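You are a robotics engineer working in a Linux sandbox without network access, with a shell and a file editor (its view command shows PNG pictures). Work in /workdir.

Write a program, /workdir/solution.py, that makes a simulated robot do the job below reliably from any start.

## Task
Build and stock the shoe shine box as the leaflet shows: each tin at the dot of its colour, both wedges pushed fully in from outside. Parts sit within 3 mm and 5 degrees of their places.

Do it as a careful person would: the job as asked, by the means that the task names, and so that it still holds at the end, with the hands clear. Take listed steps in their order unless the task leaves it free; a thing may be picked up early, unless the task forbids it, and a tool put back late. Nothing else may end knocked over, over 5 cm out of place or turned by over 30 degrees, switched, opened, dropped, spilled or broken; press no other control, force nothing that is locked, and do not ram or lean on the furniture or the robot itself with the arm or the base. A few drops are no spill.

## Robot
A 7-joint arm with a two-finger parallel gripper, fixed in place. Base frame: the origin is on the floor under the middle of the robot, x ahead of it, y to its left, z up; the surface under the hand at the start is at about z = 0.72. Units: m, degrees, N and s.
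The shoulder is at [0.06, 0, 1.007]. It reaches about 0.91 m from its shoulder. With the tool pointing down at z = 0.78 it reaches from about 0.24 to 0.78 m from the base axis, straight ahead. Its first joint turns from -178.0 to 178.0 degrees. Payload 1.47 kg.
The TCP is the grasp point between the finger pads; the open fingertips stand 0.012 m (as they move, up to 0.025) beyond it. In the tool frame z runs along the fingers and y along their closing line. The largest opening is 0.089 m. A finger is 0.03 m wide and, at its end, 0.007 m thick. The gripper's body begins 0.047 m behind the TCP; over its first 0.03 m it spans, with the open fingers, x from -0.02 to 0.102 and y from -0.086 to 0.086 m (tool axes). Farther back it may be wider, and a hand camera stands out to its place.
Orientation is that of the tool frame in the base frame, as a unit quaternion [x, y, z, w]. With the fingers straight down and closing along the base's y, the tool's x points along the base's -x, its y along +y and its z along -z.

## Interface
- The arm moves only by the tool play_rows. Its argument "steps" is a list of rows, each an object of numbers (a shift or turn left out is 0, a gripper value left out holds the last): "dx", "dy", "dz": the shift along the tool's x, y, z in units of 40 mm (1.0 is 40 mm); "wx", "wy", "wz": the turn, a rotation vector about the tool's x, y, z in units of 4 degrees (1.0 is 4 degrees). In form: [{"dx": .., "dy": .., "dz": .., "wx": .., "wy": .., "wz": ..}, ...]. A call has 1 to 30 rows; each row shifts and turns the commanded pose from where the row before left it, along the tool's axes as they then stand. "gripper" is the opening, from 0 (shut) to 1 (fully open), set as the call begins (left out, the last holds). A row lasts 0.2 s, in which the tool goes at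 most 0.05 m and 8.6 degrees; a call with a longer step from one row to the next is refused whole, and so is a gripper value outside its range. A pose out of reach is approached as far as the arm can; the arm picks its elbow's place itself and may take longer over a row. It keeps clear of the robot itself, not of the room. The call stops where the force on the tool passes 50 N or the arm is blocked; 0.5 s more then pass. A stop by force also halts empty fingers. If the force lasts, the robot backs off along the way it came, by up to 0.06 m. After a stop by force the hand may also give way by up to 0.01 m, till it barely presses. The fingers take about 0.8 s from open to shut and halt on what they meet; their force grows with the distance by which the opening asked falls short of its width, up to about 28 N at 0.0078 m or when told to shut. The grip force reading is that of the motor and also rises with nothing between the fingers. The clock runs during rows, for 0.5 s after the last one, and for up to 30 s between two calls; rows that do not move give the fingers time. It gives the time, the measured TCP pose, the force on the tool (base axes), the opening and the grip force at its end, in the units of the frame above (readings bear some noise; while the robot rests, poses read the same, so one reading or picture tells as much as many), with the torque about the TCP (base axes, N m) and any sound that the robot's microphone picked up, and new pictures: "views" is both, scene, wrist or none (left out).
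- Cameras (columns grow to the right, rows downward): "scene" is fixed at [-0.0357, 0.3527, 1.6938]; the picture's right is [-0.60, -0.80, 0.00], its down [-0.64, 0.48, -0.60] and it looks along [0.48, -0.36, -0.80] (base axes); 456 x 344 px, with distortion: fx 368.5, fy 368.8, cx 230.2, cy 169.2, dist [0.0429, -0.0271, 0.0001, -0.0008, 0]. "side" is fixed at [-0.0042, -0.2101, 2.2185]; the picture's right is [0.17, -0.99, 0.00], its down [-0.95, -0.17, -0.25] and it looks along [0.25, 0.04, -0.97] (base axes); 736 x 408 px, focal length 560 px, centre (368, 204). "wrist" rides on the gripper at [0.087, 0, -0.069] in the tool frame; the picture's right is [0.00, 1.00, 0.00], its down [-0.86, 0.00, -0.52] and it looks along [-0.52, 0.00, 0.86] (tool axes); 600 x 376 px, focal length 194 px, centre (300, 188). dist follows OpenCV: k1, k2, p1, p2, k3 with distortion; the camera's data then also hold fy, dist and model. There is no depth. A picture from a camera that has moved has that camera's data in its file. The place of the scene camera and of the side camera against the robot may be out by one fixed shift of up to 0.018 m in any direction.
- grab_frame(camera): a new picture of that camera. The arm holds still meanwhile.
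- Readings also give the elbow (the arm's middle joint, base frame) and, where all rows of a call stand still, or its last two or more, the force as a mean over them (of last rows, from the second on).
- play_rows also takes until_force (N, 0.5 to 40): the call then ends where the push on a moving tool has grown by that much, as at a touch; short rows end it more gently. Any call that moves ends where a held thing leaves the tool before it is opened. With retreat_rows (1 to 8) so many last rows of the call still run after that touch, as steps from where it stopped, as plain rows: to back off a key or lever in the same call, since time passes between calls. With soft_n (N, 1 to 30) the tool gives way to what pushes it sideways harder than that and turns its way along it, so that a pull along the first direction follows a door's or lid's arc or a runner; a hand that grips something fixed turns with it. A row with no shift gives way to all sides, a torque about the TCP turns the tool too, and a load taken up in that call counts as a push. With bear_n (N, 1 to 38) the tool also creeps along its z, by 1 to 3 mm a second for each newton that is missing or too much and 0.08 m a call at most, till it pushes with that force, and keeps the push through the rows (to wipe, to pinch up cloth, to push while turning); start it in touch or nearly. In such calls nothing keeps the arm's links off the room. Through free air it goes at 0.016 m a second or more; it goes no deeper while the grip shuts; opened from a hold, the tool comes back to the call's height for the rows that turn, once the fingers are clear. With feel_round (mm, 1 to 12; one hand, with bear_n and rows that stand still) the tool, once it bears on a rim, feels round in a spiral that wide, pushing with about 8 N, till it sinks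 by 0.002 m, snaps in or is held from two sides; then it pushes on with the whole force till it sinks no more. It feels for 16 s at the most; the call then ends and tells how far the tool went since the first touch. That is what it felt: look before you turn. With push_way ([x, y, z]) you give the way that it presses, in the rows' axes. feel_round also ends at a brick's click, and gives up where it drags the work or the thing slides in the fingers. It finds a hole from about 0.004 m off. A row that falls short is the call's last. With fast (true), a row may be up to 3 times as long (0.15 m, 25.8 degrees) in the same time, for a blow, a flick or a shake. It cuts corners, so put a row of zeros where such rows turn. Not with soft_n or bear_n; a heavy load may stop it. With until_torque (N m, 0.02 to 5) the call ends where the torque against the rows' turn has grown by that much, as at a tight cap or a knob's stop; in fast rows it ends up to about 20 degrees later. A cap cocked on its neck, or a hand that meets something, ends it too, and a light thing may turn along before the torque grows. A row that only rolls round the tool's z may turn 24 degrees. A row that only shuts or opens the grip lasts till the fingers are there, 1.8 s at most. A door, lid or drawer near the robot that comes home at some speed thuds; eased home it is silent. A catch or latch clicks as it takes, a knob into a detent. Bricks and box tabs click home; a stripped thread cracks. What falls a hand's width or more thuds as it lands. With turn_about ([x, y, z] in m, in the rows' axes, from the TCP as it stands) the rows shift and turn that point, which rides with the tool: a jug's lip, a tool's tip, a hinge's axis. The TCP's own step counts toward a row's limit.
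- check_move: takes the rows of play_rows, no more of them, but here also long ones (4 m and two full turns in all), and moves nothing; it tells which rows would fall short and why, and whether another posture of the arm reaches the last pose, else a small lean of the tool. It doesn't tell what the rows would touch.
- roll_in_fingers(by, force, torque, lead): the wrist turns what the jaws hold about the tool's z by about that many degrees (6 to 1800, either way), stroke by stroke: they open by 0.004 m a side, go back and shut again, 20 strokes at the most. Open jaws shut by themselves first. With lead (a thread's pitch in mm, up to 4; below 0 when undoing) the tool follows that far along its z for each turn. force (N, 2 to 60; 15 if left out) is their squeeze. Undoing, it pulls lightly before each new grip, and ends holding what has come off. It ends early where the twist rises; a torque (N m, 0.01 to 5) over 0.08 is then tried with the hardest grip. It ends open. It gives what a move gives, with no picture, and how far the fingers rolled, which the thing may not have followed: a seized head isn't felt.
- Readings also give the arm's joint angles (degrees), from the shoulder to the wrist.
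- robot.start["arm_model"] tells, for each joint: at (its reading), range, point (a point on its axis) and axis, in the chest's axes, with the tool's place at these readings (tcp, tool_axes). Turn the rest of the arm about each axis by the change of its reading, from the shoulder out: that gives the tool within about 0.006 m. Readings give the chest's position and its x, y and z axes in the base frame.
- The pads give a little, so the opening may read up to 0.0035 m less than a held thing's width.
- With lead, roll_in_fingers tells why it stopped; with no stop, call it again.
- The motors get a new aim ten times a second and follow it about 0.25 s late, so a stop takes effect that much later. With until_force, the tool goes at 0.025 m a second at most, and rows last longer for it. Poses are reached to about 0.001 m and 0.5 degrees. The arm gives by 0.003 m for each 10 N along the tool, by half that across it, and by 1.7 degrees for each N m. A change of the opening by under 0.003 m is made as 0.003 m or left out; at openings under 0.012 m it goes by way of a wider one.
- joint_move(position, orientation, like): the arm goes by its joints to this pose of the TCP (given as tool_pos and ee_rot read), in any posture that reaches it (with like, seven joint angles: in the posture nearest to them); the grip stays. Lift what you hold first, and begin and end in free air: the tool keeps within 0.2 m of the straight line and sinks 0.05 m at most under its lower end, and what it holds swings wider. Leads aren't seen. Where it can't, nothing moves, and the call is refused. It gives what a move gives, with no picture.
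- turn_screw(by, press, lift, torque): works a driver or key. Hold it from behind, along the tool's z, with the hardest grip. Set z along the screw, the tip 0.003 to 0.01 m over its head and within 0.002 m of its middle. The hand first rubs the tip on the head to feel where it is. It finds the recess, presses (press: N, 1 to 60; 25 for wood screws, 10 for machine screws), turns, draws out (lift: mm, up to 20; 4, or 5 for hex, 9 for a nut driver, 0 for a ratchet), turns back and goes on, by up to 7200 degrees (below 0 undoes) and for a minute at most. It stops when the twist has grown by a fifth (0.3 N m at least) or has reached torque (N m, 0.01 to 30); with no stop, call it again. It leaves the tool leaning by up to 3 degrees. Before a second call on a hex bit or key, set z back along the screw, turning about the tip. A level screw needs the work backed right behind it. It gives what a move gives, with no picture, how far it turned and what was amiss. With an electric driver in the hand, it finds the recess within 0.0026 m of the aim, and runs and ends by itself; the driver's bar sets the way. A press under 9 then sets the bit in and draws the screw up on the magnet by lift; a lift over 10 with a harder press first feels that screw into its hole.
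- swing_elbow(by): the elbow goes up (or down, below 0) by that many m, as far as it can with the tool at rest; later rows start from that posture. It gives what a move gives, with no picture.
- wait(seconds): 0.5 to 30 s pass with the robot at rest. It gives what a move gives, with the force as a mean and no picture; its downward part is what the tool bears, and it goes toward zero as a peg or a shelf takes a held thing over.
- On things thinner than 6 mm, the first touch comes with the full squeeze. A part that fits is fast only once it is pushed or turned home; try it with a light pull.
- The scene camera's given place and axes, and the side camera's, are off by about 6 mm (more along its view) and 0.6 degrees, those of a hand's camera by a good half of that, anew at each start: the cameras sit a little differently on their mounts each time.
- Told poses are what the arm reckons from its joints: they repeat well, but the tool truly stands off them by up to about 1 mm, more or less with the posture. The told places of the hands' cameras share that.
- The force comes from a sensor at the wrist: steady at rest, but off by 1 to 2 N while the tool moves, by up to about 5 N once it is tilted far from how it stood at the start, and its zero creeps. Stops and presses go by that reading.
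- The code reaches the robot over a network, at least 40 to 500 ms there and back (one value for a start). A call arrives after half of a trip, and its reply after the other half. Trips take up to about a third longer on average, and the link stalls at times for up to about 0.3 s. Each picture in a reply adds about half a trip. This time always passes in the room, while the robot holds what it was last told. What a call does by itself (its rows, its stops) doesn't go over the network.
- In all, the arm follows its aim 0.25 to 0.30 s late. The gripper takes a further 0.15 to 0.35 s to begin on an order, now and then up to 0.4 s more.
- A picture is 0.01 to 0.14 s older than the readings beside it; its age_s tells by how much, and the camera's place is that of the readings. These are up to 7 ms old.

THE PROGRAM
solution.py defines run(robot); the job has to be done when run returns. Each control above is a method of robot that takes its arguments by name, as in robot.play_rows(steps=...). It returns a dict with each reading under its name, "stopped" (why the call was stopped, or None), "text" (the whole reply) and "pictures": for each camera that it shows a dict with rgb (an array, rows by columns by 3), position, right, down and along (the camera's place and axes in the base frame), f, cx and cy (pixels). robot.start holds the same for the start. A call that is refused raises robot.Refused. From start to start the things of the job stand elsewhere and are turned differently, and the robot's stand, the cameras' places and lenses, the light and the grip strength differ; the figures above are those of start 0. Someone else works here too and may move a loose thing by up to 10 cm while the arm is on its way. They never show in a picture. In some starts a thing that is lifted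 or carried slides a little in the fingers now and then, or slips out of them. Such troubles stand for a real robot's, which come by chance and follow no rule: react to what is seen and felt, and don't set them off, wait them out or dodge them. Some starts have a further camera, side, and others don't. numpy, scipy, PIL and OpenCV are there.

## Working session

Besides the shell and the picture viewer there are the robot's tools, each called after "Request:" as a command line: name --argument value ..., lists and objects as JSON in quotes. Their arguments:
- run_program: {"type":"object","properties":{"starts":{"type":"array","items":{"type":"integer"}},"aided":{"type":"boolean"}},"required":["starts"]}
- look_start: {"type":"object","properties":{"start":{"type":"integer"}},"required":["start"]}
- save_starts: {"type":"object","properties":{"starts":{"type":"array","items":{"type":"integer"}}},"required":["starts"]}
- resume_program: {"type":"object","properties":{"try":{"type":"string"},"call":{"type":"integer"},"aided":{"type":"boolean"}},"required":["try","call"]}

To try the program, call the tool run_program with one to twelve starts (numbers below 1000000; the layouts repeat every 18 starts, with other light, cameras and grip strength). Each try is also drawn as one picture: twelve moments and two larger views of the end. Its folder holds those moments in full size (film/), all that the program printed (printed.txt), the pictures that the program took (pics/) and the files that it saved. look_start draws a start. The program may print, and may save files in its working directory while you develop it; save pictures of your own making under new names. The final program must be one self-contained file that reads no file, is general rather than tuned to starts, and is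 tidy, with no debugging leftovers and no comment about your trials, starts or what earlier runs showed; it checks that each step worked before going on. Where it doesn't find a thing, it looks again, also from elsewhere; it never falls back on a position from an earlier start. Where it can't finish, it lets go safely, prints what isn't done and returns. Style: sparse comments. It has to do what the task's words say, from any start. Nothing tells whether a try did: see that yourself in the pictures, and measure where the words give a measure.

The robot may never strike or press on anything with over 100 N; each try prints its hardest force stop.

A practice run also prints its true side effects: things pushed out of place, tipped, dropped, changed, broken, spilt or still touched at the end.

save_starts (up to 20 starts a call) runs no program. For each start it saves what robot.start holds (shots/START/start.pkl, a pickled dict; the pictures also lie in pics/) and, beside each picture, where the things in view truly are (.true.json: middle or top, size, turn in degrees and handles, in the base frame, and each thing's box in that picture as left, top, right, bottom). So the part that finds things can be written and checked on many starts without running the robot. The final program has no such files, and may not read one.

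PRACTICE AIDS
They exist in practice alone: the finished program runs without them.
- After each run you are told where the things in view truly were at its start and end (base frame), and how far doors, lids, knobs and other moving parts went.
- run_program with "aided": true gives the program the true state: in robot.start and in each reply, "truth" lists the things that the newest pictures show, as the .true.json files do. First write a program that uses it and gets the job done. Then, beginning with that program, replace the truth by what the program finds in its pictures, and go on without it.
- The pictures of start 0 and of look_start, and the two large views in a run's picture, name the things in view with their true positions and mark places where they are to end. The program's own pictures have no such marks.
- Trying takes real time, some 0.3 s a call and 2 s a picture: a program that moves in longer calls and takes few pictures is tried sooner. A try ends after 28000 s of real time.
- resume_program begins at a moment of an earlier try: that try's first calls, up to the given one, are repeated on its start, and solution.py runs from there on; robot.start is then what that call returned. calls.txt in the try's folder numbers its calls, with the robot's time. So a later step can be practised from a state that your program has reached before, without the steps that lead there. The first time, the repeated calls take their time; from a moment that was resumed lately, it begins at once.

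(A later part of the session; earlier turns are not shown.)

```bash
cd /workdir; cat src/a_geom.py src/d_arm.py src/e_move.py
```

```text
"""Builds and stocks the shoe shine box. Shapes are given in mm, everything else in m and degrees."""
import itertools
from collections import Counter, namedtuple
from functools import cached_property, lru_cache

import cv2
import numpy as np
from scipy import ndimage
from scipy.sparse.csgraph import dijkstra
from scipy.spatial import ConvexHull, KDTree
from scipy.spatial.transform import Rotation

import time  #D
np.set_printoptions(precision=2, suppress=True, linewidth=200)  #D
def log(*a, **k): print(*a, flush=True, file=open('log.txt', 'a'), **k)  #D
def show(T): return '(%s)' % ' '.join('%.1f' % v for v in np.r_[T[:3, 3] * 1e3, np.degrees(rotvec(T))])  #D
import pickle  #D
def dump(job, tag, part, T, view): pickle.dump((tag, part.name, T, view.told, job.opening, View.mount, View.pine, [(b.name, b.T) for b in job.standing(part)]), open('dump.pkl', 'ab'))  #D
RESUME = None  #D
class Counted:  #D
    def __init__(s, r): s.r, s.n, s.start, s.Refused = r, 0, r.start, r.Refused  #D
    def __getattr__(s, k):  #D
        s.n += 1  #D
        return getattr(s.r, k)  #D
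def keep(job):  #D
    n = job.robot.n + (RESUME['n'] if RESUME else 0); L = lambda T: None if T is None else np.asarray(T).tolist()  #D
    st = dict(n=n, mount=L(View.mount), pine=L(View.pine), frame=L(job.frame), aim=L(job.aim), parts=[(L(p.T), p.seated) for p in job.parts], dots=job.dots,  #D
              cradles=[([p.kind.cradle for p in job.parts].index(c.shape), L(c.T)) for c in job.cradles[1:]], seats=[job.parts.index(s.part) if s.part else None for t in job.steps for s in t])  #D
    open('states.txt', 'a').write(repr(st) + '\n'); log('state', n, job.reply['time_s'])  #D
def restore(job, parts):  #D
    job.parts = [job.plate] + parts; View.mount, View.pine = np.array(RESUME['mount']), np.float32(RESUME['pine']); job.settle(np.array(RESUME['parts'][0][0])); job.aim = np.array(RESUME['aim'])  #D
    for p, (T, s) in zip(job.parts, RESUME['parts']): p.T, p.seated = T and np.array(T), s  #D
    job.cradles = [Body('cradle', BAR_RESTS, job.frame)] + [Body('cradle', job.parts[i].kind.cradle, np.array(T)) for i, T in RESUME['cradles']]  #D
    return RESUME['dots']  #D
MM = 1e-3
X, Y, Z = np.eye(3)
FILLET = [(1, 0), (0.87, 0.5), (0.5, 0.87), (0, 1)]


# ---------------------------------------------------------------- poses and shapes

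def pose(position=(0, 0, 0), axes=np.eye(3)):
    T = np.eye(4)
    T[:3, :3], T[:3, 3] = axes, position
    return T


def shift(x=0, y=0, z=0):
    return pose((x, y, z))


def turn(axis, degrees):
    return pose(axes=cv2.Rodrigues(np.radians(degrees) * np.asarray(axis, float))[0])


def twist(v):
    return pose(v[:3], cv2.Rodrigues(np.array(v[3:6], float))[0])


def inv(T):
    return pose(-T[:3, :3].T @ T[:3, 3], T[:3, :3].T)


def apply(T, points):
    return np.asarray(points) @ T[:3, :3].T + T[:3, 3]


def unit(v):
    return v / (np.linalg.norm(v, axis=-1, keepdims=True) + 1e-12)


def angle(a, b):
    return np.degrees(np.arccos(np.clip(unit(a) @ unit(b), -1, 1)))


def rotvec(T):
    return Rotation.from_matrix(T[:3, :3]).as_rotvec()


def apart(A, B, point):
    """How far two poses differ: the distance at a point of theirs, and the angle."""
    return np.linalg.norm(apply(A, point) - apply(B, point)), np.degrees(np.linalg.norm(rotvec(inv(A) @ B)))


def heading(v):
    return np.degrees(np.arctan2(v[1], v[0]))


def box(xs, ys, zs):
    return np.array(list(itertools.product(xs, ys, zs)), float)


def upright(outline, thickness):
    return np.array([(x, y, z) for x, z in outline for y in (-thickness / 2, thickness / 2)], float)


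def slab(outline, zs):
    return np.array([(x, y, z) for x, y in outline for z in zs], float)


def ring(radius, x=0, y=0, n=32):
    a = np.arange(n) * 2 * np.pi / n
    return np.c_[x + radius * np.cos(a), y + radius * np.sin(a)]


def lathe(profile, x=0, y=0, n=32):
    return np.vstack([slab(ring(r, x, y, n), [z]) for r, z in profile])


def rounded(length, width, radius):
    corner = ring(radius, n=16)[:5] + (length / 2 - radius, width / 2 - radius)
    return np.vstack([corner * s for s in itertools.product((1, -1), repeat=2)])


def pillow(length, width, radius, bottom, top, fillet):
    insets = fillet * (1 - np.array(FILLET))
    return np.vstack([slab(rounded(length - 2 * a, width - 2 * a, radius - a), (bottom + b, top - b)) for a, b in insets])


def mirrored(*pieces):
    return [p * (s, 1, 1) for p in pieces for s in (1, -1)]


def spread(a, b, spacing, least=1):
    n = max(least, int(round(np.linalg.norm(b - a) / spacing)))
    return a + (b - a) * ((np.arange(n) + 0.5) / n)[:, None]


class Shape:
    """A union of convex pieces, with sample points on its edges and on its skin."""

    def __init__(self, pieces, colours=None, marks=(), spacing=3.0, grain=6.0, blurred=()):
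        self.pieces, self.grain = [np.asarray(p, float) * MM for p in pieces], grain * MM
        hulls = [ConvexHull(p) for p in self.pieces]
        self.planes = [np.unique(h.equations.round(6), axis=0) for h in hulls]
        self.corners = np.vstack([p[h.vertices] for p, h in zip(self.pieces, hulls)])
        self.bounds = np.array([self.corners.min(0), self.corners.max(0)])
        self.centre = self.bounds.mean(0)
        self.radius = np.linalg.norm(self.corners - self.centre, axis=1).max()
        colours = colours or [""] * len(hulls)
        edges = [self.creases(h, spacing * MM)[:0 if i in blurred else None] for i, h in enumerate(hulls)]
        for outline in marks:
            outline = np.asarray(outline, float) * MM
            facing = unit(np.cross(outline[1] - outline[0], outline[2] - outline[1]))
            edges.append([np.r_[p, unit(b - a), facing, facing, 1]
                          for a, b in zip(outline, np.roll(outline, 1, 0)) for p in spread(a, b, spacing * MM)])
        self.edge_colour = np.repeat(colours + colours[:1] * len(marks), [len(e) for e in edges])
        edges = np.vstack(edges)
        self.edge, self.tangent, self.side_a, self.side_b = np.split(edges[:, :12], 4, axis=1)
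        self.sharp = edges[:, 12] > 0
        skin = [self.faces(h) for h in hulls]
        self.skin, self.normal = np.split(np.vstack(skin), 2, axis=1)
        self.colour = np.repeat(colours, [len(s) for s in skin])
        self.probes = np.vstack([self.corners, self.skin, self.edge[self.sharp][::2]])

    def distance(self, points):
        return np.min([(points @ p[:, :3].T + p[:, 3]).max(1) for p in self.planes], axis=0)

    def rim(self, eye):
        """Which edge points lie on the outline, as seen from the eye."""
        rays = eye - self.edge
        return ((rays * self.side_a).sum(1) > 0) != ((rays * self.side_b).sum(1) > 0)

    def creases(self, hull, spacing):
        rows = []
        for i, (face, neighbours) in enumerate(zip(hull.simplices, hull.neighbors)):
            for k, j in enumerate(neighbours):
                na, nb = hull.equations[[i, j], :3]
                if j > i and na @ nb < 0.9999:
                    a, b = hull.points[np.delete(face, k)]
                    inward = unit(na * (na @ nb) - nb), unit(nb * (na @ nb) - na)
                    rows += [np.r_[p, unit(b - a), na, nb, na @ nb < 0.8, inward[0], inward[1]]
                             for p in spread(a, b, spacing)]
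        rows = np.array(rows)
        exposed = [self.distance(rows[:, :3] + 3e-4 * rows[:, t:t + 3] + 1e-4 * rows[:, n:n + 3]) > 0
                   for t, n in ((13, 6), (16, 9))]
        return rows[exposed[0] & exposed[1], :13]

    def faces(self, hull):
        corners = hull.points[hull.simplices]
        area = np.linalg.norm(np.cross(corners[:, 1] - corners[:, 0], corners[:, 2] - corners[:, 0]), axis=1) / 2
        k = np.arange(max(6, int(area.sum() / self.grain ** 2))) + 0.5
        face = np.searchsorted(np.cumsum(area), k / len(k) * area.sum())
        a, b = np.sqrt(k * 0.7549 % 1)[:, None], (k * 0.5698 % 1)[:, None]
        points = corners[face, 0] * (1 - a) + corners[face, 1] * a * (1 - b) + corners[face, 2] * a * b
        normals = hull.equations[face, :3]
        return np.c_[points, normals][self.distance(points + 1e-4 * normals) > 0]

    def hides(self, eye, points, slack):
        """Which points lie behind this shape, grown by slack, as seen from the eye."""
        rays = points - eye
        length = np.linalg.norm(rays, axis=1)
        near = np.linalg.norm(np.cross(rays, self.centre - eye), axis=1) < (self.radius + abs(slack)) * length
        hidden = np.zeros(len(points), bool)
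        if near.any():
            for planes in self.planes:
                rate = rays[near] @ planes[:, :3].T
                reach = (slack - planes[:, 3] - planes[:, :3] @ eye) / np.where(rate == 0, 1e-12, rate)
                enter = np.where(rate < 0, reach, 0).max(1)
                leave = np.where(rate >= 0, reach, np.inf).min(1)
                hidden[near] |= (enter < leave) & (enter < 1 - (1.5 * MM + max(slack, 0)) / length[near])
        return hidden


class Body:
    def __init__(self, name, shape, T=None):
        self.name, self.shape, self.T = name, shape, T

    @property
    def centre(self):
        return apply(self.T, self.shape.centre)

    @property
    def bottom(self):
        return apply(self.T, self.shape.corners)[:, 2].min()

    def hides(self, eye, points, slack):
        back = inv(self.T)
        return self.shape.hides(apply(back, eye), apply(back, points), slack)

    def gap(self, other, limit):
        """The distance to another body, up to the limit; below zero where they overlap."""
        if np.linalg.norm(self.centre - other.centre) < self.shape.radius + other.shape.radius + limit:
            for a, b in ((self, other), (other, self)):
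                local = apply(inv(a.T) @ b.T, b.shape.probes)
                low, high = a.shape.bounds
                local = local[((local > low - abs(limit)) & (local < high + abs(limit))).all(1)]
                if len(local):
                    limit = min(limit, a.shape.distance(local).min())
        return limit


# ---------------------------------------------------------------- the arm

SHOULDER = np.array([0.06, 0, 1.007])
JOINT_POINTS = SHOULDER + MM * np.array([(0, 0, 0), (0, 0, 0), (0, 0, 293), (52.5, 0, 293), (-25, 0, 635.5),
                                         (-25, 0, 635.5), (-101, 0, 732.5)])
STRETCHED = pose(SHOULDER + (-0.101, 0, 0.8823), np.diag([-1, -1, 1]))
JOINT_LIMITS = np.array([(-165, 165), (-100, 105), (-1, 1), (40, 172), (-150, 150), (14, 135), (-165, 165)])
FULL_OPENING = 0.089


class Trouble(Exception):
    """A step did not go as planned."""


def tool_at(joints):
    T = np.eye(4)
    for point, axis, q in zip(JOINT_POINTS, (Z, Y, Z, Y, Z, Y, Z), joints):
        T = T @ pose(point) @ turn(axis, q) @ pose(-point)
    return T @ STRETCHED


def forearm_at(tool, joints):
    T = tool @ inv(STRETCHED)
    for i, axis in ((6, Z), (5, Y)):
        T = T @ pose(JOINT_POINTS[i]) @ turn(axis, -joints[i]) @ pose(-JOINT_POINTS[i])
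    return Body("forearm", FOREARM, T @ pose(JOINT_POINTS[5]))


def postures(tools):
    """Joint angles with the elbow straight up for each tool pose; NaN where there are none."""
    tools = np.reshape(tools, (-1, 4, 4))
    tcp, x, z = tools[:, :3, 3] - SHOULDER, tools[:, :3, 0], tools[:, :3, 2]
    upper, fore = np.hypot(0.0525, 0.293), np.hypot(0.0775, 0.3425)
    upper_lean, fore_lean = np.arctan2(0.0525, 0.293), np.arctan2(-0.0775, 0.3425)
    forearm = unit((tcp - 0.2468 * z) * (1, 1, 0))
    for _ in range(14):
        y6 = unit(np.cross(forearm, z))
        x6 = np.cross(y6, z)
        wrist = tcp + 0.076 * x6 - 0.2468 * z
        out = unit(wrist * (1, 1, 0))
        cosine = ((wrist ** 2).sum(1) - upper ** 2 - fore ** 2) / (2 * upper * fore)
        bend = np.arccos(np.clip(cosine, -1, 1))
        q2 = (np.arctan2((wrist * out).sum(1), wrist[:, 2]) - upper_lean
              - np.arctan2(fore * np.sin(bend), upper + fore * np.cos(bend)))
        q4 = bend + upper_lean - fore_lean
        before, forearm = forearm, np.sin(q2 + q4)[:, None] * out + np.cos(q2 + q4)[:, None] * Z

    def between(a, b, axis):
        return np.arctan2((np.cross(a, b) * axis).sum(1), (a * b).sum(1))

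    joints = np.degrees(np.c_[np.arctan2(out[:, 1], out[:, 0]), q2, 0 * q2, q4, between(np.cross(Z, out), y6, forearm),
                              between(forearm, z, y6), between(-x6, x, z)])
    valid = ((joints > JOINT_LIMITS[:, 0]) & (joints < JOINT_LIMITS[:, 1])).all(1)
    joints[~valid | (np.linalg.norm(before - forearm, axis=1) > 0.003)] = np.nan
    return joints


class Arm:
    """Wraps the robot's controls. aim is the commanded pose, hold the held part's pose in the tool's frame."""

    def __init__(self, robot):
        self.robot = robot
        self.read(robot.start)
        self.aim = self.tool
        self.held, self.hold, self.width = None, None, None

    def read(self, reply):
        self.tool = pose(reply["tool_pos"], Rotation.from_quat(reply["ee_rot"]).as_matrix())
        self.joints, self.opening = np.array(reply["joint angles"], float), reply["opening"]
        self.force, self.stopped = np.array(reply["force"], float), reply["stopped"]
        self.reply = reply  #D

    def slide(self, goal, step=0.015, **options):
        """Goes straight to the goal. Returns whether it got there without a stop."""
        start, way, spin = self.aim, goal[:3, 3] - self.aim[:3, 3], rotvec(inv(self.aim) @ goal)
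        n = int(max(np.linalg.norm(way) / step, np.degrees(np.linalg.norm(spin)) / 4)) + 1
        rows = []
        for i in range(n):
            axes = (start @ twist(np.r_[0, 0, 0, spin * i / n]))[:3, :3]
            values = np.r_[way @ axes / 0.04, np.degrees(spin) / 4] / n
            rows.append(dict(zip(("dx", "dy", "dz", "wx", "wy", "wz"), values.tolist())))
        for i in range(0, n, 30):
            self.read(self.robot.play_rows(steps=rows[i:i + 30], **options))
            if self.stopped:
                break
        done = min(1, (self.tool - start)[:3, 3] @ way / (way @ way + 1e-9)) if self.stopped else 1
        self.aim = pose(done * way) @ start @ twist(np.r_[0, 0, 0, spin * max(0, done)])
        self.check()
        return not self.stopped

    def recentre(self):
        """After a stop the hand may have given way aside. Back in free air, the aim is set by where it stands."""
        distance, degrees = apart(self.tool, self.aim, np.zeros(3))
        if distance > 0.001 or degrees > 0.7:
            log('  recentre', show(inv(self.aim) @ self.tool))  #D
            self.aim = self.tool

    def swing(self, joints, halvings=3):
        goal = tool_at(joints)
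        try:
            self.read(self.robot.joint_move(position=goal[:3, 3].tolist(), like=joints.tolist(),
                                            orientation=Rotation.from_matrix(goal[:3, :3]).as_quat().tolist()))
        except self.robot.Refused as refusal:
            log('refused', halvings, self.joints, joints, refusal)  #D
            if not halvings:
                raise Trouble(f"a move was refused: {refusal}")
            self.swing((self.joints + joints) / 2, halvings - 1)
            return self.swing(joints, halvings - 1)
        self.aim = self.tool if self.stopped else goal
        self.check()
        if self.stopped:
            raise Trouble(f"a move was {self.stopped}")

    def grip(self, opening):
        self.read(self.robot.play_rows(steps=[{}], gripper=float(np.clip(opening / FULL_OPENING, 0, 1))))

    def look(self):
        return View(self.robot.grab_frame(camera="wrist")["pictures"]["wrist"], self.opening)

    def check(self):
        if self.held and self.opening < self.width - 0.005:
            self.grip(0)
            self.width = self.opening
            if self.opening < 0.003:
                part, self.held = self.held, None
                part.T = self.tool @ self.hold
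                part.lose()
                raise Trouble(f"the {part.name} slipped out of the fingers")


DOWN = pose(axes=np.diag([1, -1, -1]))
ROOM = 0.02


def outward(point):
    return unit((point - SHOULDER) * (1, 1, 0))


class Mover(Arm):
    """Moves the hand, and what it holds, clear of the bodies that it knows. Sideways it moves only over the floor."""

    def __init__(self, robot):
        super().__init__(robot)
        self.fixtures, self.parts = [Body("column", COLUMN, np.eye(4))], []

    def standing(self, *apart_from):
        return [b for b in self.parts if b.T is not None and b is not self.held and b not in apart_from]

    def load(self, tool):
        return [Body("load", self.held.shape, tool @ self.hold)] if self.held else []

    def room(self, joints, limit):
        """The free distance around the hand, its load and the forearm, up to the limit."""
        tool = tool_at(joints)
        movers = [Body("hand", hand_shape(self.opening), tool), forearm_at(tool, joints)] + self.load(tool)
        for a, b in itertools.product(movers, self.standing() + self.fixtures + [self.floor]):
            limit = a.gap(b, limit)
        return limit

    def over(self, tool):
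        """The lowest pose above this one from which the hand is free to move off."""
        tools = [shift(z=rise) @ tool for rise in np.arange(0, 0.3, 0.01)]
        for higher, joints in zip(tools, postures(tools)):
            if not np.isnan(joints[0]):
                tool = higher
                if self.room(joints, ROOM) >= ROOM:
                    break
        return tool

    def clear_way(self, stops, room):
        """Whether the way through these postures keeps its distance, as far as its two ends allow."""
        way = []
        for a, b in zip(stops, stops[1:]):
            way += list(np.linspace(a, b, int(np.radians(np.abs(b - a)) @ (0.6, 0.5, 0.3, 0.4, 0.2, 0.3, 0.15) / 0.025) + 2))
        ends = [(tool_at(q)[:3, 3], self.room(q, room)) for q in (way[0], way[-1])]
        for joints in way[len(way) // 2::4] + way:
            place = tool_at(joints)[:3, 3]
            need = min([room] + [free - 2 * MM + 0.1 * np.linalg.norm(place - end) for end, free in ends])
            if self.room(joints, need) < need:
                return False
        return True

    @staticmethod
    def raised(tool, height):
        inward = -outward(tool[:3, 3])
        steps = sorted(np.arange(-0.1, 0.3, 0.02), key=abs)
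        joints = postures([pose(s * inward + max(0, height - tool[2, 3]) * Z) @ tool for s in steps])
        return [q for q in joints if not np.isnan(q[0])][:1]

    def detours(self, goal, end):
        yield []
        for rise in (0.03, 0.07, 0.12, 0.18, 0.25, 0.32):
            height = max(self.tool[2, 3], goal[2, 3]) + rise
            first, second = self.raised(self.tool, height), self.raised(goal, height)
            yield from (first, second, first + second)
        first, second = ([np.array([q[0], 0, q[2], 90, 0, 90, q[6]])] for q in (self.joints, end))
        yield from (first, second, first + second)

    def route(self, goal):
        end = postures(goal)[0]
        if np.isnan(end[0]):
            raise Trouble("the pose is out of reach")
        for room in (0.025, 0.018, 0.012, 0.008):
            for by_way_of in self.detours(goal, end):
                if self.clear_way([self.joints] + by_way_of + [end], room):
                    return by_way_of + [end]
        raise Trouble("there is no free way")

    def travel(self, goal):
        for stop in self.route(goal):
            legs = int((np.abs(stop - self.joints) / (55, 90, 90, 90, 70, 90, 120)).max()) + 1
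            for joints in np.linspace(self.joints, stop, legs + 1)[1:]:
                self.swing(joints)

    def rise(self):
        self.slide(self.over(self.aim))

    def creep(self, goal, slack=0.0):
        if not self.slide(goal, until_force=6) and np.linalg.norm((goal - self.tool)[:3, 3]) > slack:
            raise Trouble("the hand met something on its way")

    def vantages(self, target, distance, yaw):
        """Tool poses that show the target, best first. At yaw, the camera's side of the hand is to point."""
        out = outward(target)
        sight = CAMERA[:3, 3] + distance * unit(np.array([-0.25, 0, 1]))
        choices = itertools.product((0, 20, -20, 45, -45, 75, -75, 110, -110, 180), (0, 12, -12, 24, 36, 48), (0, 0.05, 0.1))
        choices = sorted(choices, key=lambda c: abs(c[0]) / 2 + abs(c[1]) + 400 * c[2])
        tools = np.array([pose(target) @ turn(np.cross(out, Z), lean) @ turn(Z, yaw + aside) @ DOWN @ pose(-sight - back * Z)
                          for aside, lean, back in choices])
        return (T for T, q in zip(tools, postures(tools)) if not np.isnan(q[0]) and self.room(q, ROOM) >= ROOM)

    def look_at(self, target, distance, yaws):
        """Views of the target from those of these sides that the hand can get to."""
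        views = []
        for yaw in yaws:
            for tool in itertools.islice(self.vantages(target, distance, yaw), 1):
                self.travel(tool)
                views.append(self.look())
        return views
```

```bash
cd /workdir; grep -n "end panel" runs/020_start110/log.txt | head; awk '/take end panel/{f=1} f{print; n++} n>130{exit}' runs/020_start110/log.txt | cut -c1-200
```

```text
27:  recheck end panel 0.28 (-0.8 0.4 -0.2 0.1 0.1 0.0)
235:plan end panel [0, 1] 2.14 effort 0 2
236:take end panel grip (-0.0 0.0 153.9 0.0 180.0 0.0) tilt 0 t 1217.0
265:TROUBLE the end panel does not go in 1343.2 632 None [ 0.   0.1 -0.9]
271:plan end panel [0, 1] 2.54 effort 0 2
272:take end panel grip (2.8 0.0 153.5 -0.0 -165.0 -0.0) tilt 8 t 1357.7
280:  review end panel 1 0.47 (-0.0 0.1 0.1 0.0 0.1 -0.5) 0.6 (1.9 0.1 4.2 0.0 0.6 -0.6)
281:  review end panel 3 0.28 (0.9 0.1 0.6 0.1 -0.1 -0.6) 0.43 (0.6 0.3 9.3 0.1 1.6 -0.6)
282:TROUBLE the end panel does not sit in its place 1395.5 669 None [-0.3  0.2  0. ]
284:sought end panel 0.76 (-4.0 138.3 -5.1 10.2 -0.1 179.1)
take end panel grip (-0.0 0.0 153.9 0.0 180.0 0.0) tilt 0 t 1217.0
  confirm 0.87 (-0.7 -0.3 -0.0 -0.1 -0.1 -0.1)
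  confirm 0.85 (0.4 0.3 -0.0 0.1 -0.1 -0.3)
  gauge [0.66 0.55 0.55 0.66 0.57] (0.3 0.3 0.1 0.0 0.7 0.0) 
  anchor 0.86 (-0.3 0.2 -0.0 -0.0 0.0 -0.0)
  gauge [0.59 0.42 0.45 0.46 0.34] (-0.1 0.1 0.3 -0.0 1.0 0.0) 
  anchor 0.88 (0.1 -0.0 -0.1 0.0 -0.0 0.0)
  peck [ 0.39 -0.24 11.38]  push [2.39 2.76 9.58]
  recentre (3.2 -0.1 0.0 -0.0 0.6 -0.1)
  peck [0.69 0.76 9.48]  push [2.59 2.76 8.18]
  recentre (3.0 -1.1 0.4 -0.1 0.1 0.0)
  peck [-0.01  0.56  8.58]  push [0.69 0.66 8.38]
  peck [ 0.09 -1.74  8.48]  push [-0.11 -1.24  8.48]
  peck [0.59 0.26 8.48]  push [0.29 0.46 8.48]
  recentre (-1.4 0.2 -0.0 -0.0 0.3 0.0)
  peck [-1.31 -1.44  8.88]  push [-1.51 -1.14  8.78]
  recentre (-0.6 1.0 -0.2 0.2 -0.2 -0.0)
  gauge [0.44 0.51 0.46 0.48 0.46] (-0.8 0.1 0.3 -0.0 2.8 0.0) 
  anchor 0.88 (-0.2 0.2 0.0 0.0 -0.0 -0.0)
  peck [-0.36  0.66 11.48]  push [-0.46  0.96 11.28]
  peck [ 0.34  0.86 11.28]  push [-0.16  0.96 10.88]
  recentre (0.2 -1.1 -0.2 0.0 -0.1 -0.1)
  peck [-0.46 -0.14 11.18]  push [-0.66  0.16 10.98]
  peck [-0.66 -1.74 10.88]  push [ 0.04 -0.94  8.08]
  recentre (-0.7 0.6 0.5 -0.1 -0.1 -0.0)
  peck [1.34 1.36 7.98]  push [1.04 1.96 8.18]
  peck [-1.46 -0.64  8.18]  push [-1.46 -0.24  8.08]
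  peck [1.04 0.06 7.98]  push [ 1.04 -0.04  7.88]
  peck [-0.06  0.86  8.28]  push [-0.06  1.16  8.18]
TROUBLE the end panel does not go in 1343.2 632 None [ 0.   0.1 -0.9]
  gauge [0.25 0.3  0.23 0.25 0.27] (-0.1 -0.0 -0.0 -0.0 0.1 0.0) 
  put down (0.3 0.1 8.8 0.1 -0.0 0.0)
  lies 0.7 (-14.9 -0.4 0.6 -0.2 6.8 0.0)
state 642 1357.7
state 642 1357.7
plan end panel [0, 1] 2.54 effort 0 2
take end panel grip (2.8 0.0 153.5 -0.0 -165.0 -0.0) tilt 8 t 1357.7
  confirm 0.66 (-0.0 0.0 0.2 0.0 0.8 0.0)
  confirm 0.58 (0.6 0.2 0.0 -0.1 -0.9 -0.0)
  gauge [0.58 0.4  0.48 0.37 0.35] (-0.5 0.0 -0.3 0.1 0.2 -0.0) 
  anchor 0.83 (0.6 0.2 -0.1 0.0 0.0 0.0)
  gauge [0.66 0.53 0.5  0.46 0.4 ] (-0.4 0.0 -0.4 0.0 0.2 -0.0) 
  anchor 0.83 (-0.0 -0.1 -0.0 -0.0 -0.0 -0.0)
  peck [0.05 0.01 2.67]  push [2.45 2.81 0.67]
  review end panel 1 0.47 (-0.0 0.1 0.1 0.0 0.1 -0.5) 0.6 (1.9 0.1 4.2 0.0 0.6 -0.6)
  review end panel 3 0.28 (0.9 0.1 0.6 0.1 -0.1 -0.6) 0.43 (0.6 0.3 9.3 0.1 1.6 -0.6)
TROUBLE the end panel does not sit in its place 1395.5 669 None [-0.3  0.2  0. ]
state 671 1398.0
sought end panel 0.76 (-4.0 138.3 -5.1 10.2 -0.1 179.1)
  TRUE [  5. 138.  72.] 7 {((6, 138, 73), 6), ((90, -260, 56), 0)}
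state 678 1407.1
plan end panel [0, 1] 2.17 effort 0 2
take end panel grip (-0.0 0.0 153.9 0.0 180.0 0.0) tilt 7 t 1407.1
  confirm 0.91 (-0.2 -0.2 -0.0 0.0 0.5 -0.1)
  confirm 0.84 (-0.5 0.2 0.0 0.0 -0.0 0.1)
  gauge [0.7  0.6  0.44 0.73 0.59] (0.2 0.3 -0.2 0.0 0.3 0.1) 
  anchor 0.85 (-0.2 0.1 -0.1 0.0 0.0 -0.0)
  gauge [0.73 0.65 0.65 0.75 0.67] (0.2 0.0 -0.1 -0.0 0.3 0.0) 
  anchor 0.86 (-0.1 -0.3 0.1 -0.0 -0.0 0.0)
  peck [ 0.6   0.33 11.86]  push [ 2.8   2.43 10.26]
  recentre (3.6 0.3 -0.2 0.1 0.1 0.2)
  peck [ 0.9   1.13 10.56]  push [3.2  3.33 9.06]
  recentre (3.9 -0.4 0.2 0.2 0.6 0.3)
  peck [0.1  0.63 9.06]  push [-0.4   1.23  8.46]
  peck [ 0.   -0.47  8.46]  push [ 0.   -0.57  8.46]
  peck [1.5  1.93 8.46]  push [1.3  2.13 8.36]
  peck [-0.7  -0.17  8.66]  push [-1.    0.13  8.66]
  gauge [0.63 0.66 0.47 0.65 0.62] (1.2 -0.1 -0.1 -0.0 0.8 0.0) 
  anchor 0.87 (-0.2 0.1 -0.1 -0.0 0.0 -0.0)
  peck [-0.01  0.32  9.5 ]  push [-1.01  0.62  8.7 ]
  peck [0.79 0.42 8.9 ]  push [0.69 0.72 8.6 ]
  peck [-0.61  0.12  8.8 ]  push [-0.81  0.42  8.7 ]
  peck [-0.51 -1.28  8.8 ]  push [-0.61 -1.18  8.8 ]
  recentre (-1.0 0.1 0.2 -0.1 -0.2 0.0)
  peck [1.29 0.62 8.6 ]  push [0.89 1.22 8.6 ]
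TROUBLE the end panel does not go in 1538.4 737 None [-0.4 -0.2 -0.8]
  gauge [0.25 0.24 0.23 0.27 0.22] (-0.1 -0.1 -0.0 -0.0 0.1 0.0) 
  put down (0.9 -0.2 7.2 -0.1 -0.0 0.0)
  lies 0.58 (-8.5 0.9 0.5 0.3 4.5 0.3)
state 747 1551.8
state 747 1551.8
plan end panel [0, 1] 2.13 effort 0 2
take end panel grip (-0.0 0.0 153.9 180.0 -0.0 0.0) tilt 2 t 1551.8
  confirm 0.65 (0.2 0.6 -0.0 0.3 -0.1 0.1)
  confirm 0.7 (0.5 -0.8 0.0 -0.2 -0.1 -0.1)
  gauge [0.41 0.42 0.43 0.45 0.47] (0.1 -0.1 0.1 0.0 0.7 -0.0) 
  anchor 0.88 (0.1 -0.2 0.0 -0.0 0.0 -0.0)
  gauge [0.39 0.4  0.45 0.43 0.48] (0.3 0.2 0.2 0.0 0.6 0.0) 
  anchor 0.9 (-0.0 0.0 -0.1 0.0 0.0 0.0)
  peck [0.02 0.18 9.14]  push [0.32 0.38 8.94]
  recentre (-1.0 -0.1 0.4 0.0 0.4 0.2)
  peck [0.92 0.48 9.04]  push [0.92 0.38 8.74]
  peck [0.02 0.68 8.84]  push [-0.48  0.68  8.84]
  peck [ 0.02 -1.12  9.04]  push [-0.18 -0.92  8.94]
  peck [0.92 1.18 8.74]  push [0.22 1.58 8.74]
  gauge [0.33 0.34 0.49 0.47 0.58] (1.8 0.2 12.4 0.0 0.2 0.0) SLID
  anchor 0.88 (-0.1 0.2 -0.0 0.0 -0.0 -0.0)
  peck [-0.75 -0.54 -3.02]  push [-0.85 -0.44 -3.12]
  review end panel 1 0.54 (2.2 -0.1 -0.1 0.0 -0.5 -0.0) 0.57 (2.6 0.5 11.6 0.3 -0.7 -0.2)
state 789 1618.7
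plan end panel [0, 1] 2.07 effort 0 2
take end panel grip (-0.0 0.0 153.9 0.0 180.0 0.0) tilt 0 t 1618.7
  confirm 0.87 (0.6 0.4 -0.0 0.1 -0.2 -0.2)
  confirm 0.86 (-0.3 -0.4 -0.0 -0.0 0.1 0.1)
LETGO end panel [  44. -187.  181.]
TROUBLE the end panel slipped out of the fingers 1635.9 803 None [-0.5 -0.3  0.2]
state 805 1638.0
sought end panel 0.75 (34.9 -173.4 -22.7 0.1 -0.1 179.7)
  TRUE [  35. -173.   55.] 0 {((-18, 138, 75), 8), ((35, -174, 55), 0)}
state 811 1645.1
plan end panel [0, 1] 2.05 effort 0 2
take end panel grip (-0.0 0.0 153.9 180.0 -0.0 0.0) tilt 0 t 1645.1
  confirm 0.93 (-0.2 -0.2 -0.0 -0.0 0.3 -0.1)
  confirm 0.93 (-0.0 0.3 -0.1 0.0 0.0 0.1)
  gauge [0.67 0.56 0.57 0.72 0.58] (0.3 0.2 0.1 -0.0 -0.1 0.1) 
  anchor 0.89 (0.4 -0.1 0.0 0.0 -0.0 0.0)
  gauge [0.75 0.64 0.64 0.8  0.65] (0.1 0.1 0.1 0.0 -0.0 0.0) 
  anchor 0.93 (0.3 -0.1 0.1 -0.0 -0.0 -0.0)
  peck [-0.09 -0.16 -0.23]  push [ 0.21 -0.46 -0.33]
  review end panel 1 0.87 (-0.7 -0.0 -0.1 0.1 0.2 -0.0) 0.88 (-0.8 -0.1 -0.2 0.0 0.2 -0.1)
state 833 1678.8
  review end panel 1 0.16 (-0.4 0.1 -0.1 0.2 -0.2 0.0) 0.23 (-2.0 -0.1 8.6 -0.2 0.3 -3.7)
  review end panel 3 0.17 (-0.3 -0.1 0.3 0.4 -0.1 0.3) 0.17 (-1.3 -0.3 9.0 -0.1 0.7 0.0)
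TROUBLE the end panel does not sit in its place 1689.9 842 None [-0.2 -0.1  0.5]
state 844 1692.5
sought end panel 0.76 (-29.7 138.3 -2.0 0.0 8.3 0.1)
  TRUE [-19. 138.  75.] 8 {((-18, 138, 75), 8), ((0, -138, 64), 0)}
state 851 1701.6
plan end panel [0, 1] 2.2 effort 0 2
take end panel grip (-0.0 0.0 153.9 180.0 -0.0 0.0) tilt 8 t 1701.6
  confirm 0.9 (-0.1 0.1 -0.1 -0.0 -0.3 0.0)
```

```bash
cd /workdir; export OMP_NUM_THREADS=1 OPENBLAS_NUM_THREADS=1; cat src/t11.py; cat src/h.py; grep -n "PANEL" src/b_shapes.py; cat src/c_see.py
```

```text
# overlays of dumped gauge/seated cases: t11.py run name [tag]
exec(open('/workdir/src/dev.py').read())
SH={'top bar':BAR,'slat':SLAT,'end panel':PANEL,'footrest':FOOTREST,'bowl':BOWL,'bottle':BOTTLE,'dauber':DAUBER,'wedge':WEDGE,'base plate':PLATE}
SH.update({c+' tin':s for c,s in TINS.items()});SH.update({c+' brush':s for c,s in BRUSHES.items()})
def cases(run):
    d='/workdir/runs/'+run;f=open(d+'/dump.pkl','rb');pics={}
    for p in sorted(glob.glob(d+'/pics/*wrist.json')):pics[p[:-5]+'.png']=np.array(json.load(open(p))['position'])
    while True:
        try:tag,name,T,told,op,mount,pine,others=pickle.load(f)
        except EOFError:return
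        p=min(pics,key=lambda k:np.linalg.norm(pics[k]-told[:3,3]));View.mount,View.pine=mount,pine
        v=loadview(p,op);v.told=told;v.hand.T=told@inv(CAMERA)
        yield tag,Body(name,SH[name],T),v,[Body(n,SH[n],t) for n,t in others]
if __name__=='__main__':
    ims=[]
    for run in sys.argv[1].split(','):
        for tag,b,v,o in cases(run):
            if b.name==sys.argv[2] and (len(sys.argv)<4 or tag==sys.argv[3]):
                im=draw(v,[b],others=o,size=(420,380),pad=25,gamma=.55);cv2.putText(im,run[-2:]+' '+tag+' '+v.path[-13:-10],(3,14),0,.5,(0,255,255),1);ims.append(im)
    sheet(ims,3)
# helpers for offline replays
s_=open('/workdir/src/t12.py').read();exec(s_[:s_.index("if __name__")])
def calls(run):return {int(l.split()[0]):l.split()[3] for l in open(f'/workdir/runs/{run}/calls.txt') if l.split()[0].isdigit()}
def views(run,a,b,opening=.089):
    g=[n for n,c in calls(run).items() if c=='grab_frame'];P=sorted(glob.glob(f'/workdir/runs/{run}/pics/*wrist.png'),key=lambda p:int(os.path.basename(p).split('_')[0]));P=P[len(P)-len(g):]
    return [loadview(p,opening) for n,p in zip(g,P) if a<=n<=b]
def part(j,name,k=0):return [p for p in j.parts if p.name==name and not p.seated][k]
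def drops(prefix):
    "(run, state after the slip, name, last place in frame)"
    for d in sorted(glob.glob(f'/workdir/runs/{prefix}*')):
        L=open(d+'/log.txt').read().splitlines();at=None
        for i,l in enumerate(L):
            if l.startswith('LETGO'):at=np.array(l[l.index('[')+1:-1].split(),float)*MM
            if l.startswith('TROUBLE') and 'slipped' in l and at is not None:
                yield os.path.basename(d),int([x for x in L[i:] if x.startswith('state')][0].split()[1]),l[12:l.index(' slipped')],at;at=None
def top(j,extra=(),size=.6):
    im=np.full((int(620*size),int(1300*size),3),255,'u1')
    for b,c in [(j.supports[0],(220,220,220))]+[(b,(0,150,200)) for b in j.standing()]+[(b,(0,160,0)) for b in j.cradles]+[(b,(0,0,255)) for b in extra]:
        for pc in b.shape.pieces:
            q=apply(inv(j.frame)@b.T,pc)*1e3;cv2.polylines(im,[cv2.convexHull(np.int32(np.c_[560-q[:,1],280-q[:,0]]*size))],True,c)
    q=apply(inv(j.frame),SHOULDER)*1e3;cv2.circle(im,(int((560-q[1])*size),int((280-q[0])*size)),int(240*size),(255,0,0));return im
32:PANEL = Shape([box((-40, 40), (-5.9, 5.9), (0, 14)), box((-84, 84), (-6, 6), (14, 48)),
181:PANEL_KIND = Kind(PANEL, [(AS_IS, 180, 0, 1), (turn(X, 90), 360, 0, 0.9)], (0, 1),


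# ---------------------------------------------------------------- seeing

CAMERA = pose((0.0865, 0, -0.0701), np.array([(0, 1, 0), (-0.8558, 0, -0.5173), (-0.5173, 0, 0.8558)]).T)


class View:
    """A picture from the hand's camera. The mount's error is shared by all views."""
    mount = np.eye(4)
    pine = np.array([0.68, 0.41, 0.16], np.float32)

    def __init__(self, picture, opening):
        self.told = pose(picture["position"], unit(np.array([picture[k] for k in ("right", "down", "along")])).T)
        self.f, self.middle = picture["f"], np.array([picture["cx"], picture["cy"]]) - 0.5
        self.rgb = np.asarray(picture["rgb"])
        self.linear = (self.rgb.astype(np.float32) / 255) ** 2.2
        self.hand = Body("hand", hand_shape(opening), self.told @ inv(CAMERA))

    @property
    def T(self):
        return self.told @ View.mount

    @property
    def eye(self):
        return self.T[:3, 3]

    def project(self, points, T=None):
        local = apply(inv(self.T if T is None else T), points)
        return self.middle + self.f * local[..., :2] / np.maximum(local[..., 2:], 1e-3)

    def sample(self, image, pixels):
        pixels = np.asarray(pixels, np.float32)
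        return cv2.remap(image, pixels[..., 0], pixels[..., 1], cv2.INTER_LINEAR, borderMode=cv2.BORDER_REPLICATE)

    def shows(self, points, others=(), hand_slack=2 * MM):
        pixels = self.project(points)
        shown = ((pixels > 3) & (pixels < np.array(self.rgb.shape[1::-1]) - 4)).all(1)
        for body, slack in [(self.hand, hand_slack)] + [(b, 0.5 * MM) for b in others]:
            if shown.any():
                shown[shown] = ~body.hides(self.eye, points[shown], slack)
        return shown

    def colours(self, points):
        return self.sample(self.linear, self.project(points)[None])[0] if len(points) else np.zeros((0, 3))

    def skin(self, shape, T, others):
        """Which of the shape's skin points are in view."""
        eye = apply(inv(T), self.eye)
        index = np.flatnonzero((unit(eye - shape.skin) * shape.normal).sum(1) > 0.3)
        index = index[~shape.hides(eye, shape.skin[index], -0.2 * MM)]
        return index[self.shows(apply(T, shape.skin[index]), others)]

    def outline(self, shape, T, others=()):
        """Which of the shape's edge points are in view, with their pixels and the outward normals there."""
        eye = apply(inv(T), self.eye)
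        rays = unit(eye - shape.edge)
        a, b = (rays * shape.side_a).sum(1), (rays * shape.side_b).sum(1)
        index = np.flatnonzero(shape.rim(eye) | (shape.sharp & (a > 0.15) & (b > 0.15)))
        index = index[~shape.hides(eye, shape.edge[index], -0.2 * MM)]
        index = index[self.shows(apply(T, shape.edge[index]), others)]
        pixels, ahead, outside = (self.project(apply(T, shape.edge[index] + MM * d))
                                  for d in (0, shape.tangent[index], (shape.side_a + shape.side_b)[index]))
        normals = unit(ahead - pixels)[:, ::-1] * (1, -1)
        return index, pixels, normals * np.sign(((outside - pixels) * normals).sum(1, keepdims=True))

    def find_edges(self, pixels, normals, colours, two_sided, reach):
        """For each pixel, the likeliest edge along its normal that has the colour inside, and its weight."""
        steps = np.arange(-reach - 3, reach + 3.1, 0.5)
        line = pixels[:, None] + steps[:, None] * normals[:, None]
        along = (normals[:, ::-1] * (1, -1))[:, None]
        profile = sum(self.sample(self.linear, line + k * along) for k in (-1, 0, 1)) / 3
        alike = np.ones(profile.shape[:2])
        for colour in set(colours) - {""}:
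            alike[colours == colour] = np.minimum(1, 0.15 + 3 * likeness(profile[colours == colour], colour))
        alike = ndimage.maximum_filter1d(alike, 5, axis=1)
        alike = np.maximum(alike[:, :-9], alike[:, 9:] * two_sided[:, None])[:, 1:-1]
        inner, outer, steps = profile[:, 3:-6], profile[:, 6:-3], steps[3:-6] + 0.75
        slope = np.linalg.norm(outer - inner, axis=2)
        contrast = np.linalg.norm((outer - inner) / (outer + inner + 0.012), axis=2)[:, 1:-1]
        peak = (slope[:, 1:-1] >= slope[:, :-2]) & (slope[:, 1:-1] > slope[:, 2:])
        weight = peak * alike * np.clip((contrast - 0.04) / 0.15, 0, 1)
        k, row = (weight * np.minimum(contrast, 0.3) ** 0.5 * np.exp(-(steps[1:-1] / reach) ** 2)).argmax(1), np.arange(len(pixels))
        before, top, after = slope[row, k], slope[row, k + 1], slope[row, k + 2]
        offset = steps[k + 1] + 0.25 * np.clip((after - before) / (2 * top - before - after + 1e-9), -1, 1)
        return pixels + offset[:, None] * normals, weight[row, k]

    def match(self, shape, T, others, reach):
        index, pixels, normals = self.outline(shape, T, others)
        if not len(index):
            return index, pixels, normals, np.zeros(0)
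        flat = (shape.side_a[index] == shape.side_b[index]).all(1)
        pixels, weight = self.find_edges(pixels, normals, shape.edge_colour[index], flat, reach)
        return index, pixels, normals, weight


def fit(shape, T, views, loose, others=(), reaches=(6, 4, 2.5, 2), axes=np.eye(3)):
    """Moves the shape till its edges lie on those of the pictures.

    loose says how far it may be off: mm along, and degrees about, the given axes; six more values free the mount.
    The outline may swell or shrink a little, as blur makes it.
    Returns the pose and the share of its edges that were found, balanced over their directions.
    """
    frame = pose(apply(T, shape.centre), axes)
    local, mount = inv(frame) @ T, View.mount
    scale = np.array(loose) * np.resize([MM] * 3 + [np.radians(1)] * 3, len(loose))
    x, prior = np.zeros(len(loose) + 1), np.eye(len(loose) + 1)

    def placed(x):
        if len(loose) > 6:
            View.mount = mount @ twist((x[:-1] * scale)[6:])
        return frame @ twist(x[:-1] * scale) @ local

    def errors(x):
        T = placed(x)
        return 0.4 * x[-1] * rim + np.concatenate([((view.project(apply(T, shape.edge[index])) - pixels) * normals).sum(1)
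                                                   for view, (index, pixels, normals, _) in zip(views, found)])

    for reach in reaches:
        found = [view.match(shape, placed(x), others, reach) for view in views]
        if sum(len(m[0]) for m in found) < 14:
            return T, 0.0
        rim = np.concatenate([shape.rim(apply(inv(placed(x)), view.eye))[m[0]] for view, m in zip(views, found)])
        weight, error = np.concatenate([m[3] for m in found]), errors(x)
        slopes = np.stack([(errors(x + 1e-3 * e) - error) / 1e-3 for e in prior], axis=1)
        step = 0 * x
        for width in np.geomspace(reach, reach / 5, 6):
            w = weight / (1 + ((error + slopes @ step) / width) ** 2) ** 2 / max(1, width)
            step = -np.linalg.solve(slopes.T @ (w[:, None] * slopes) + prior, slopes.T @ (w * error) + x)
        x = x + step
    good, T = weight * np.exp(-(errors(x) / 0.9) ** 2), placed(x)
    across = np.vstack([unit(np.cross(shape.tangent[m[0]], shape.edge[m[0]] - apply(inv(T), view.eye))) ** 2
                        for view, m in zip(views, found)])
    return T, float(np.prod((good @ across + 3 * good.mean()) / (across.sum(0) + 3)) ** (1 / 3))


# Hues and the span of brightness, as logarithms against the plate's pine.
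TONES = {"pine": (0.05, -0.08, -1.7, 0.8), "beige": (-0.1, 0.25, -1.0, 0.9), "walnut": (0.18, 0.12, -3.6, -1.2),
         "black": (-0.33, 0.65, -5.0, -2.0), "white": (-0.42, 0.65, -1.0, 1.5), "brown": (0.45, -0.1, -2.8, -0.8),
         "red": (1.8, 0.45, -2.8, -0.3), "blue": (-0.95, 1.9, -2.6, 0.0), "green": (-1.9, -0.25, -2.6, -0.3)}


def likeness(linear, colour):
    r, g, b = np.moveaxis(np.log(linear / View.pine + 0.01), -1, 0)
    red, blue, darkest, lightest = TONES[colour]
    r = np.where(linear[..., 0] > 0.94, np.maximum(r, g + red), r)  # overexposed
    level = (r + g + b) / 3
    off = (((r - g - red) / (0.17 + 0.3 * abs(red))) ** 2 + ((b - g - blue) / (0.27 + 0.15 * abs(blue))) ** 2
           + ((level - np.clip(level, darkest, lightest)) / 0.4) ** 2)
    return np.exp(-off / 2)


def colour_at(points, views):
    return np.median(np.vstack([view.colours(points[view.shows(points)]) for view in views]), axis=0)


def pine_colour(T, views):
    """The colour of the plate at T. Its red and green may be overexposed, so the hue is told from the mat beside it."""
    top = colour_at(apply(T, PLATE.skin[PLATE.normal[:, 2] > 0.9]), views)
    hue = colour_at(apply(T, MM * box((-112, -106, -100, 100, 106), range(-110, 111, 8), [-22])), views) * np.float32((1.665, 1, 0.4025))
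    return hue * top[2] / hue[2]


def colour_fit(shape, T, views, others):
    """How well the pictures show the shape's colours where its skin would be."""
    found = {c: [] for c in set(shape.colour) - {""}}
    for view in views:
        index = view.skin(shape, T, others)
        for colour in found:
            found[colour] += list(likeness(view.colours(apply(T, shape.skin[index[shape.colour[index] == colour]])), colour))
    means = [np.mean(f) for f in found.values() if f] or [0]
    return float(np.prod(means) ** (1 / len(means)))


def bristle_fit(shape, T, views, others):
    """How well the pictures show a brush's bristles, which have no colour given, to be rougher along it than its back."""
    rough, bristly = [], []
    for view in views if "" in shape.colour else ():
        index = view.skin(shape, T, others)
        a, b = (np.log(view.colours(apply(T, shape.skin[index] + d * X)).sum(1) + 0.01) for d in (0.0015, -0.0015))
        rough, bristly = np.r_[rough, np.abs(a - b)], np.r_[bristly, shape.colour[index] == ""]
    if not 0 < sum(bristly) < len(bristly):
        return 1
    ratio = np.median(rough[bristly > 0]) / (np.median(rough[bristly == 0]) + 1e-3)
    return 1 - np.mean(bristly) * np.clip(2 - ratio / 1.5, 0, 1)


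def best_views(shape, T, views, others):
    """Up to four views that show the shape best, and the sum of the shares of it that they show."""
    centre, points = apply(T, shape.centre), apply(T, shape.skin[::max(1, len(shape.skin) // 40)])
    shares = np.array([view.shows(points, others).mean() for view in views])
    merits = shares / [0.1 + np.linalg.norm(view.eye - centre) for view in views]
    best = [i for i in np.argsort(-merits)[:4] if merits[i] > 0.45 * merits.max()]
    return [views[i] for i in best], shares[best].sum()


class Scan:
    """Views laid onto slices at given heights over the ground. What has that height lines up in all of them."""
    BINS = 12

    def __init__(self, views, frame, xs, ys, ground, pitch=2.5 * MM):
        self.views, self.frame, self.pitch, self.layers = views, frame, pitch, {}
        x, y = np.meshgrid(np.arange(*xs, pitch), np.arange(*ys, pitch), indexing="ij")
        self.grid = np.dstack([x, y, ground(x, y)])
        self.local = [np.float32(np.moveaxis(apply(inv(v.T) @ frame, self.grid), -1, 0)).copy() for v in views]
        self.free = [self.past_hand(v) for v in views]

    @staticmethod
    def past_hand(view):
        rows, columns = view.rgb.shape[:2]
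        pixels = np.dstack(np.meshgrid(np.arange(2, columns, 4), np.arange(2, rows, 4))).reshape(-1, 2)
        points = apply(view.T, 0.3 * np.c_[(pixels - view.middle) / view.f, np.ones(len(pixels))])
        free = view.shows(points, hand_slack=4 * MM).reshape(-1, len(range(2, columns, 4)))
        return cv2.resize(np.float32(free), (columns, rows))

    def make_layer(self, height):
        field, colour, total = 0, 0, 10
        for view, local, free in zip(self.views, self.local, self.free):
            x, y, z = local + np.float32(height * view.T[2, :3, None, None])
            pixels = [float(m) + float(view.f) * p / np.maximum(z, 1e-3) for m, p in zip(view.middle, (x, y))]
            weight = cv2.remap(free, *pixels, cv2.INTER_LINEAR) / (0.03 + x * x + y * y + z * z) ** 3
            tone = np.log(cv2.remap(view.linear, *pixels, cv2.INTER_LINEAR, borderMode=cv2.BORDER_REPLICATE) + 0.012)
            gy, gx = (cv2.Sobel(tone, -1, *d, scale=0.25) for d in ((1, 0), (0, 1)))
            cos, sin = (cv2.transform(p, np.ones((1, 3))) for p in (gy * gy - gx * gx, -2 * gx * gy))
            field = field + np.stack([cos, sin]) * (weight / (cv2.magnitude(cos, sin) + 0.15))
            colour, total = colour + tone * weight[..., None], total + weight
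        layer = {"colour": np.float16(np.maximum(np.exp(colour / total[..., None]) - 0.012, 0))}
        for i, a in enumerate(2 * np.pi * np.arange(self.BINS) / self.BINS):
            edges = np.maximum(field[0] * float(np.cos(a)) + field[1] * float(np.sin(a)), 0) / total
            layer[i] = np.uint8(1 + 254 * cv2.blur(cv2.dilate(edges, np.ones((2, 2))), (2, 2), anchor=(0, 0)))
        return layer

    def map_of(self, height, key):
        """The strength of edges of one direction, or the likeness to a colour, at that height; 255 is full."""
        k = round(height / (1.6 * self.pitch))
        if k not in self.layers:
            self.layers[k] = self.make_layer(k * 1.6 * self.pitch)
        if key not in self.layers[k]:
            self.layers[k][key] = np.uint8(255 * likeness(np.float32(self.layers[k]["colour"]), key))
        return self.layers[k][key]

    def gathered(self, points, maps):
        """For every place, the mean of the maps at the points' offsets from it."""
        total = np.zeros(self.grid.shape[:2], np.uint16)
        rows, columns = total.shape
        for (i, j), values in zip(np.round(points[:, :2] / self.pitch).astype(int).tolist(), maps):
            if abs(i) < rows and abs(j) < columns:
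                total[max(0, -i):rows - max(0, i), max(0, -j):columns - max(0, j)] += \
                    values[max(0, i):rows + min(0, i), max(0, j):columns + min(0, j)]
        return np.float32(total) / (255 * max(1, len(points)))

    def vacant(self, bodies):
        mask = np.full(self.grid.shape[:2], 255, np.uint8)
        for body in bodies:
            cells = (apply(inv(self.frame) @ body.T, body.shape.corners) - self.grid[0, 0])[:, 1::-1] / self.pitch
            cv2.fillConvexPoly(mask, cv2.convexHull(np.int32(np.round(cells))), 224 if body.shape is PLATE else 0)
        return mask

    def candidates(self, shape, rest, period, count, taken=()):
        """The likeliest poses of the shape, lying as rest says and turned about the vertical."""
        eye = apply(inv(rest), (0.001, 0.001, 5))
        a, b = shape.side_a @ unit(eye), shape.side_b @ unit(eye)
        rim = ((a > 0) != (b > 0)) | (shape.sharp & (a > 0.1) & (b > 0.1))
        rim = np.flatnonzero(rim & (np.abs(shape.tangent @ rest[2, :3]) < 0.65) & ~shape.hides(eye, shape.edge, -0.2 * MM))
        top = (shape.normal @ rest[2, :3] > 0.6) & (shape.colour != "") & ~shape.hides(eye, shape.skin, -0.2 * MM)
        lengthwise = np.abs(shape.tangent[rim] @ rest[0, :3]) > np.abs(shape.tangent[rim] @ rest[1, :3])
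        along, across, top = (i[np.linspace(0, len(i) - 1, min(n, len(i))).astype(int)]
                              for i, n in ((rim[lengthwise], 40), (rim[~lengthwise], 40), (np.flatnonzero(top), 16)))
        reach = np.linalg.norm(apply(rest, shape.corners)[:, :2], axis=1).max()
        vacant = self.vacant(taken)
        best, best_yaw = np.zeros((2, *vacant.shape), np.float32)
        for yaw in np.linspace(0, period, int(np.radians(period) * reach / (2.8 * self.pitch)) + 1, endpoint=False):
            T = turn(Z, yaw) @ rest
            skin = apply(T, shape.skin[top])
            score = 0.15 + self.gathered(skin, [self.map_of(p[2], c) for p, c in zip(skin, shape.colour[top])])
            score *= self.gathered(skin, [vacant] * len(skin)) ** 3
            for group in (along, across):
                points = apply(T, shape.edge[group])
                bins = np.round(heading(T[:3, :3] @ shape.tangent[group].T) / 180 * self.BINS).astype(int) % self.BINS
                score *= np.sqrt(self.gathered(points, [self.map_of(p[2], i) for p, i in zip(points, bins.tolist())]))
            best_yaw[score > best] = yaw
            best = np.maximum(best, score)
        peaks = np.argwhere((best == ndimage.maximum_filter(best, 7)) & (best > 0.1))
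        peaks = sorted(map(tuple, peaks), key=lambda p: -best[p])[:count]
        return [(best[p], self.frame @ pose(self.grid[p]) @ turn(Z, best_yaw[p]) @ rest) for p in peaks]
```

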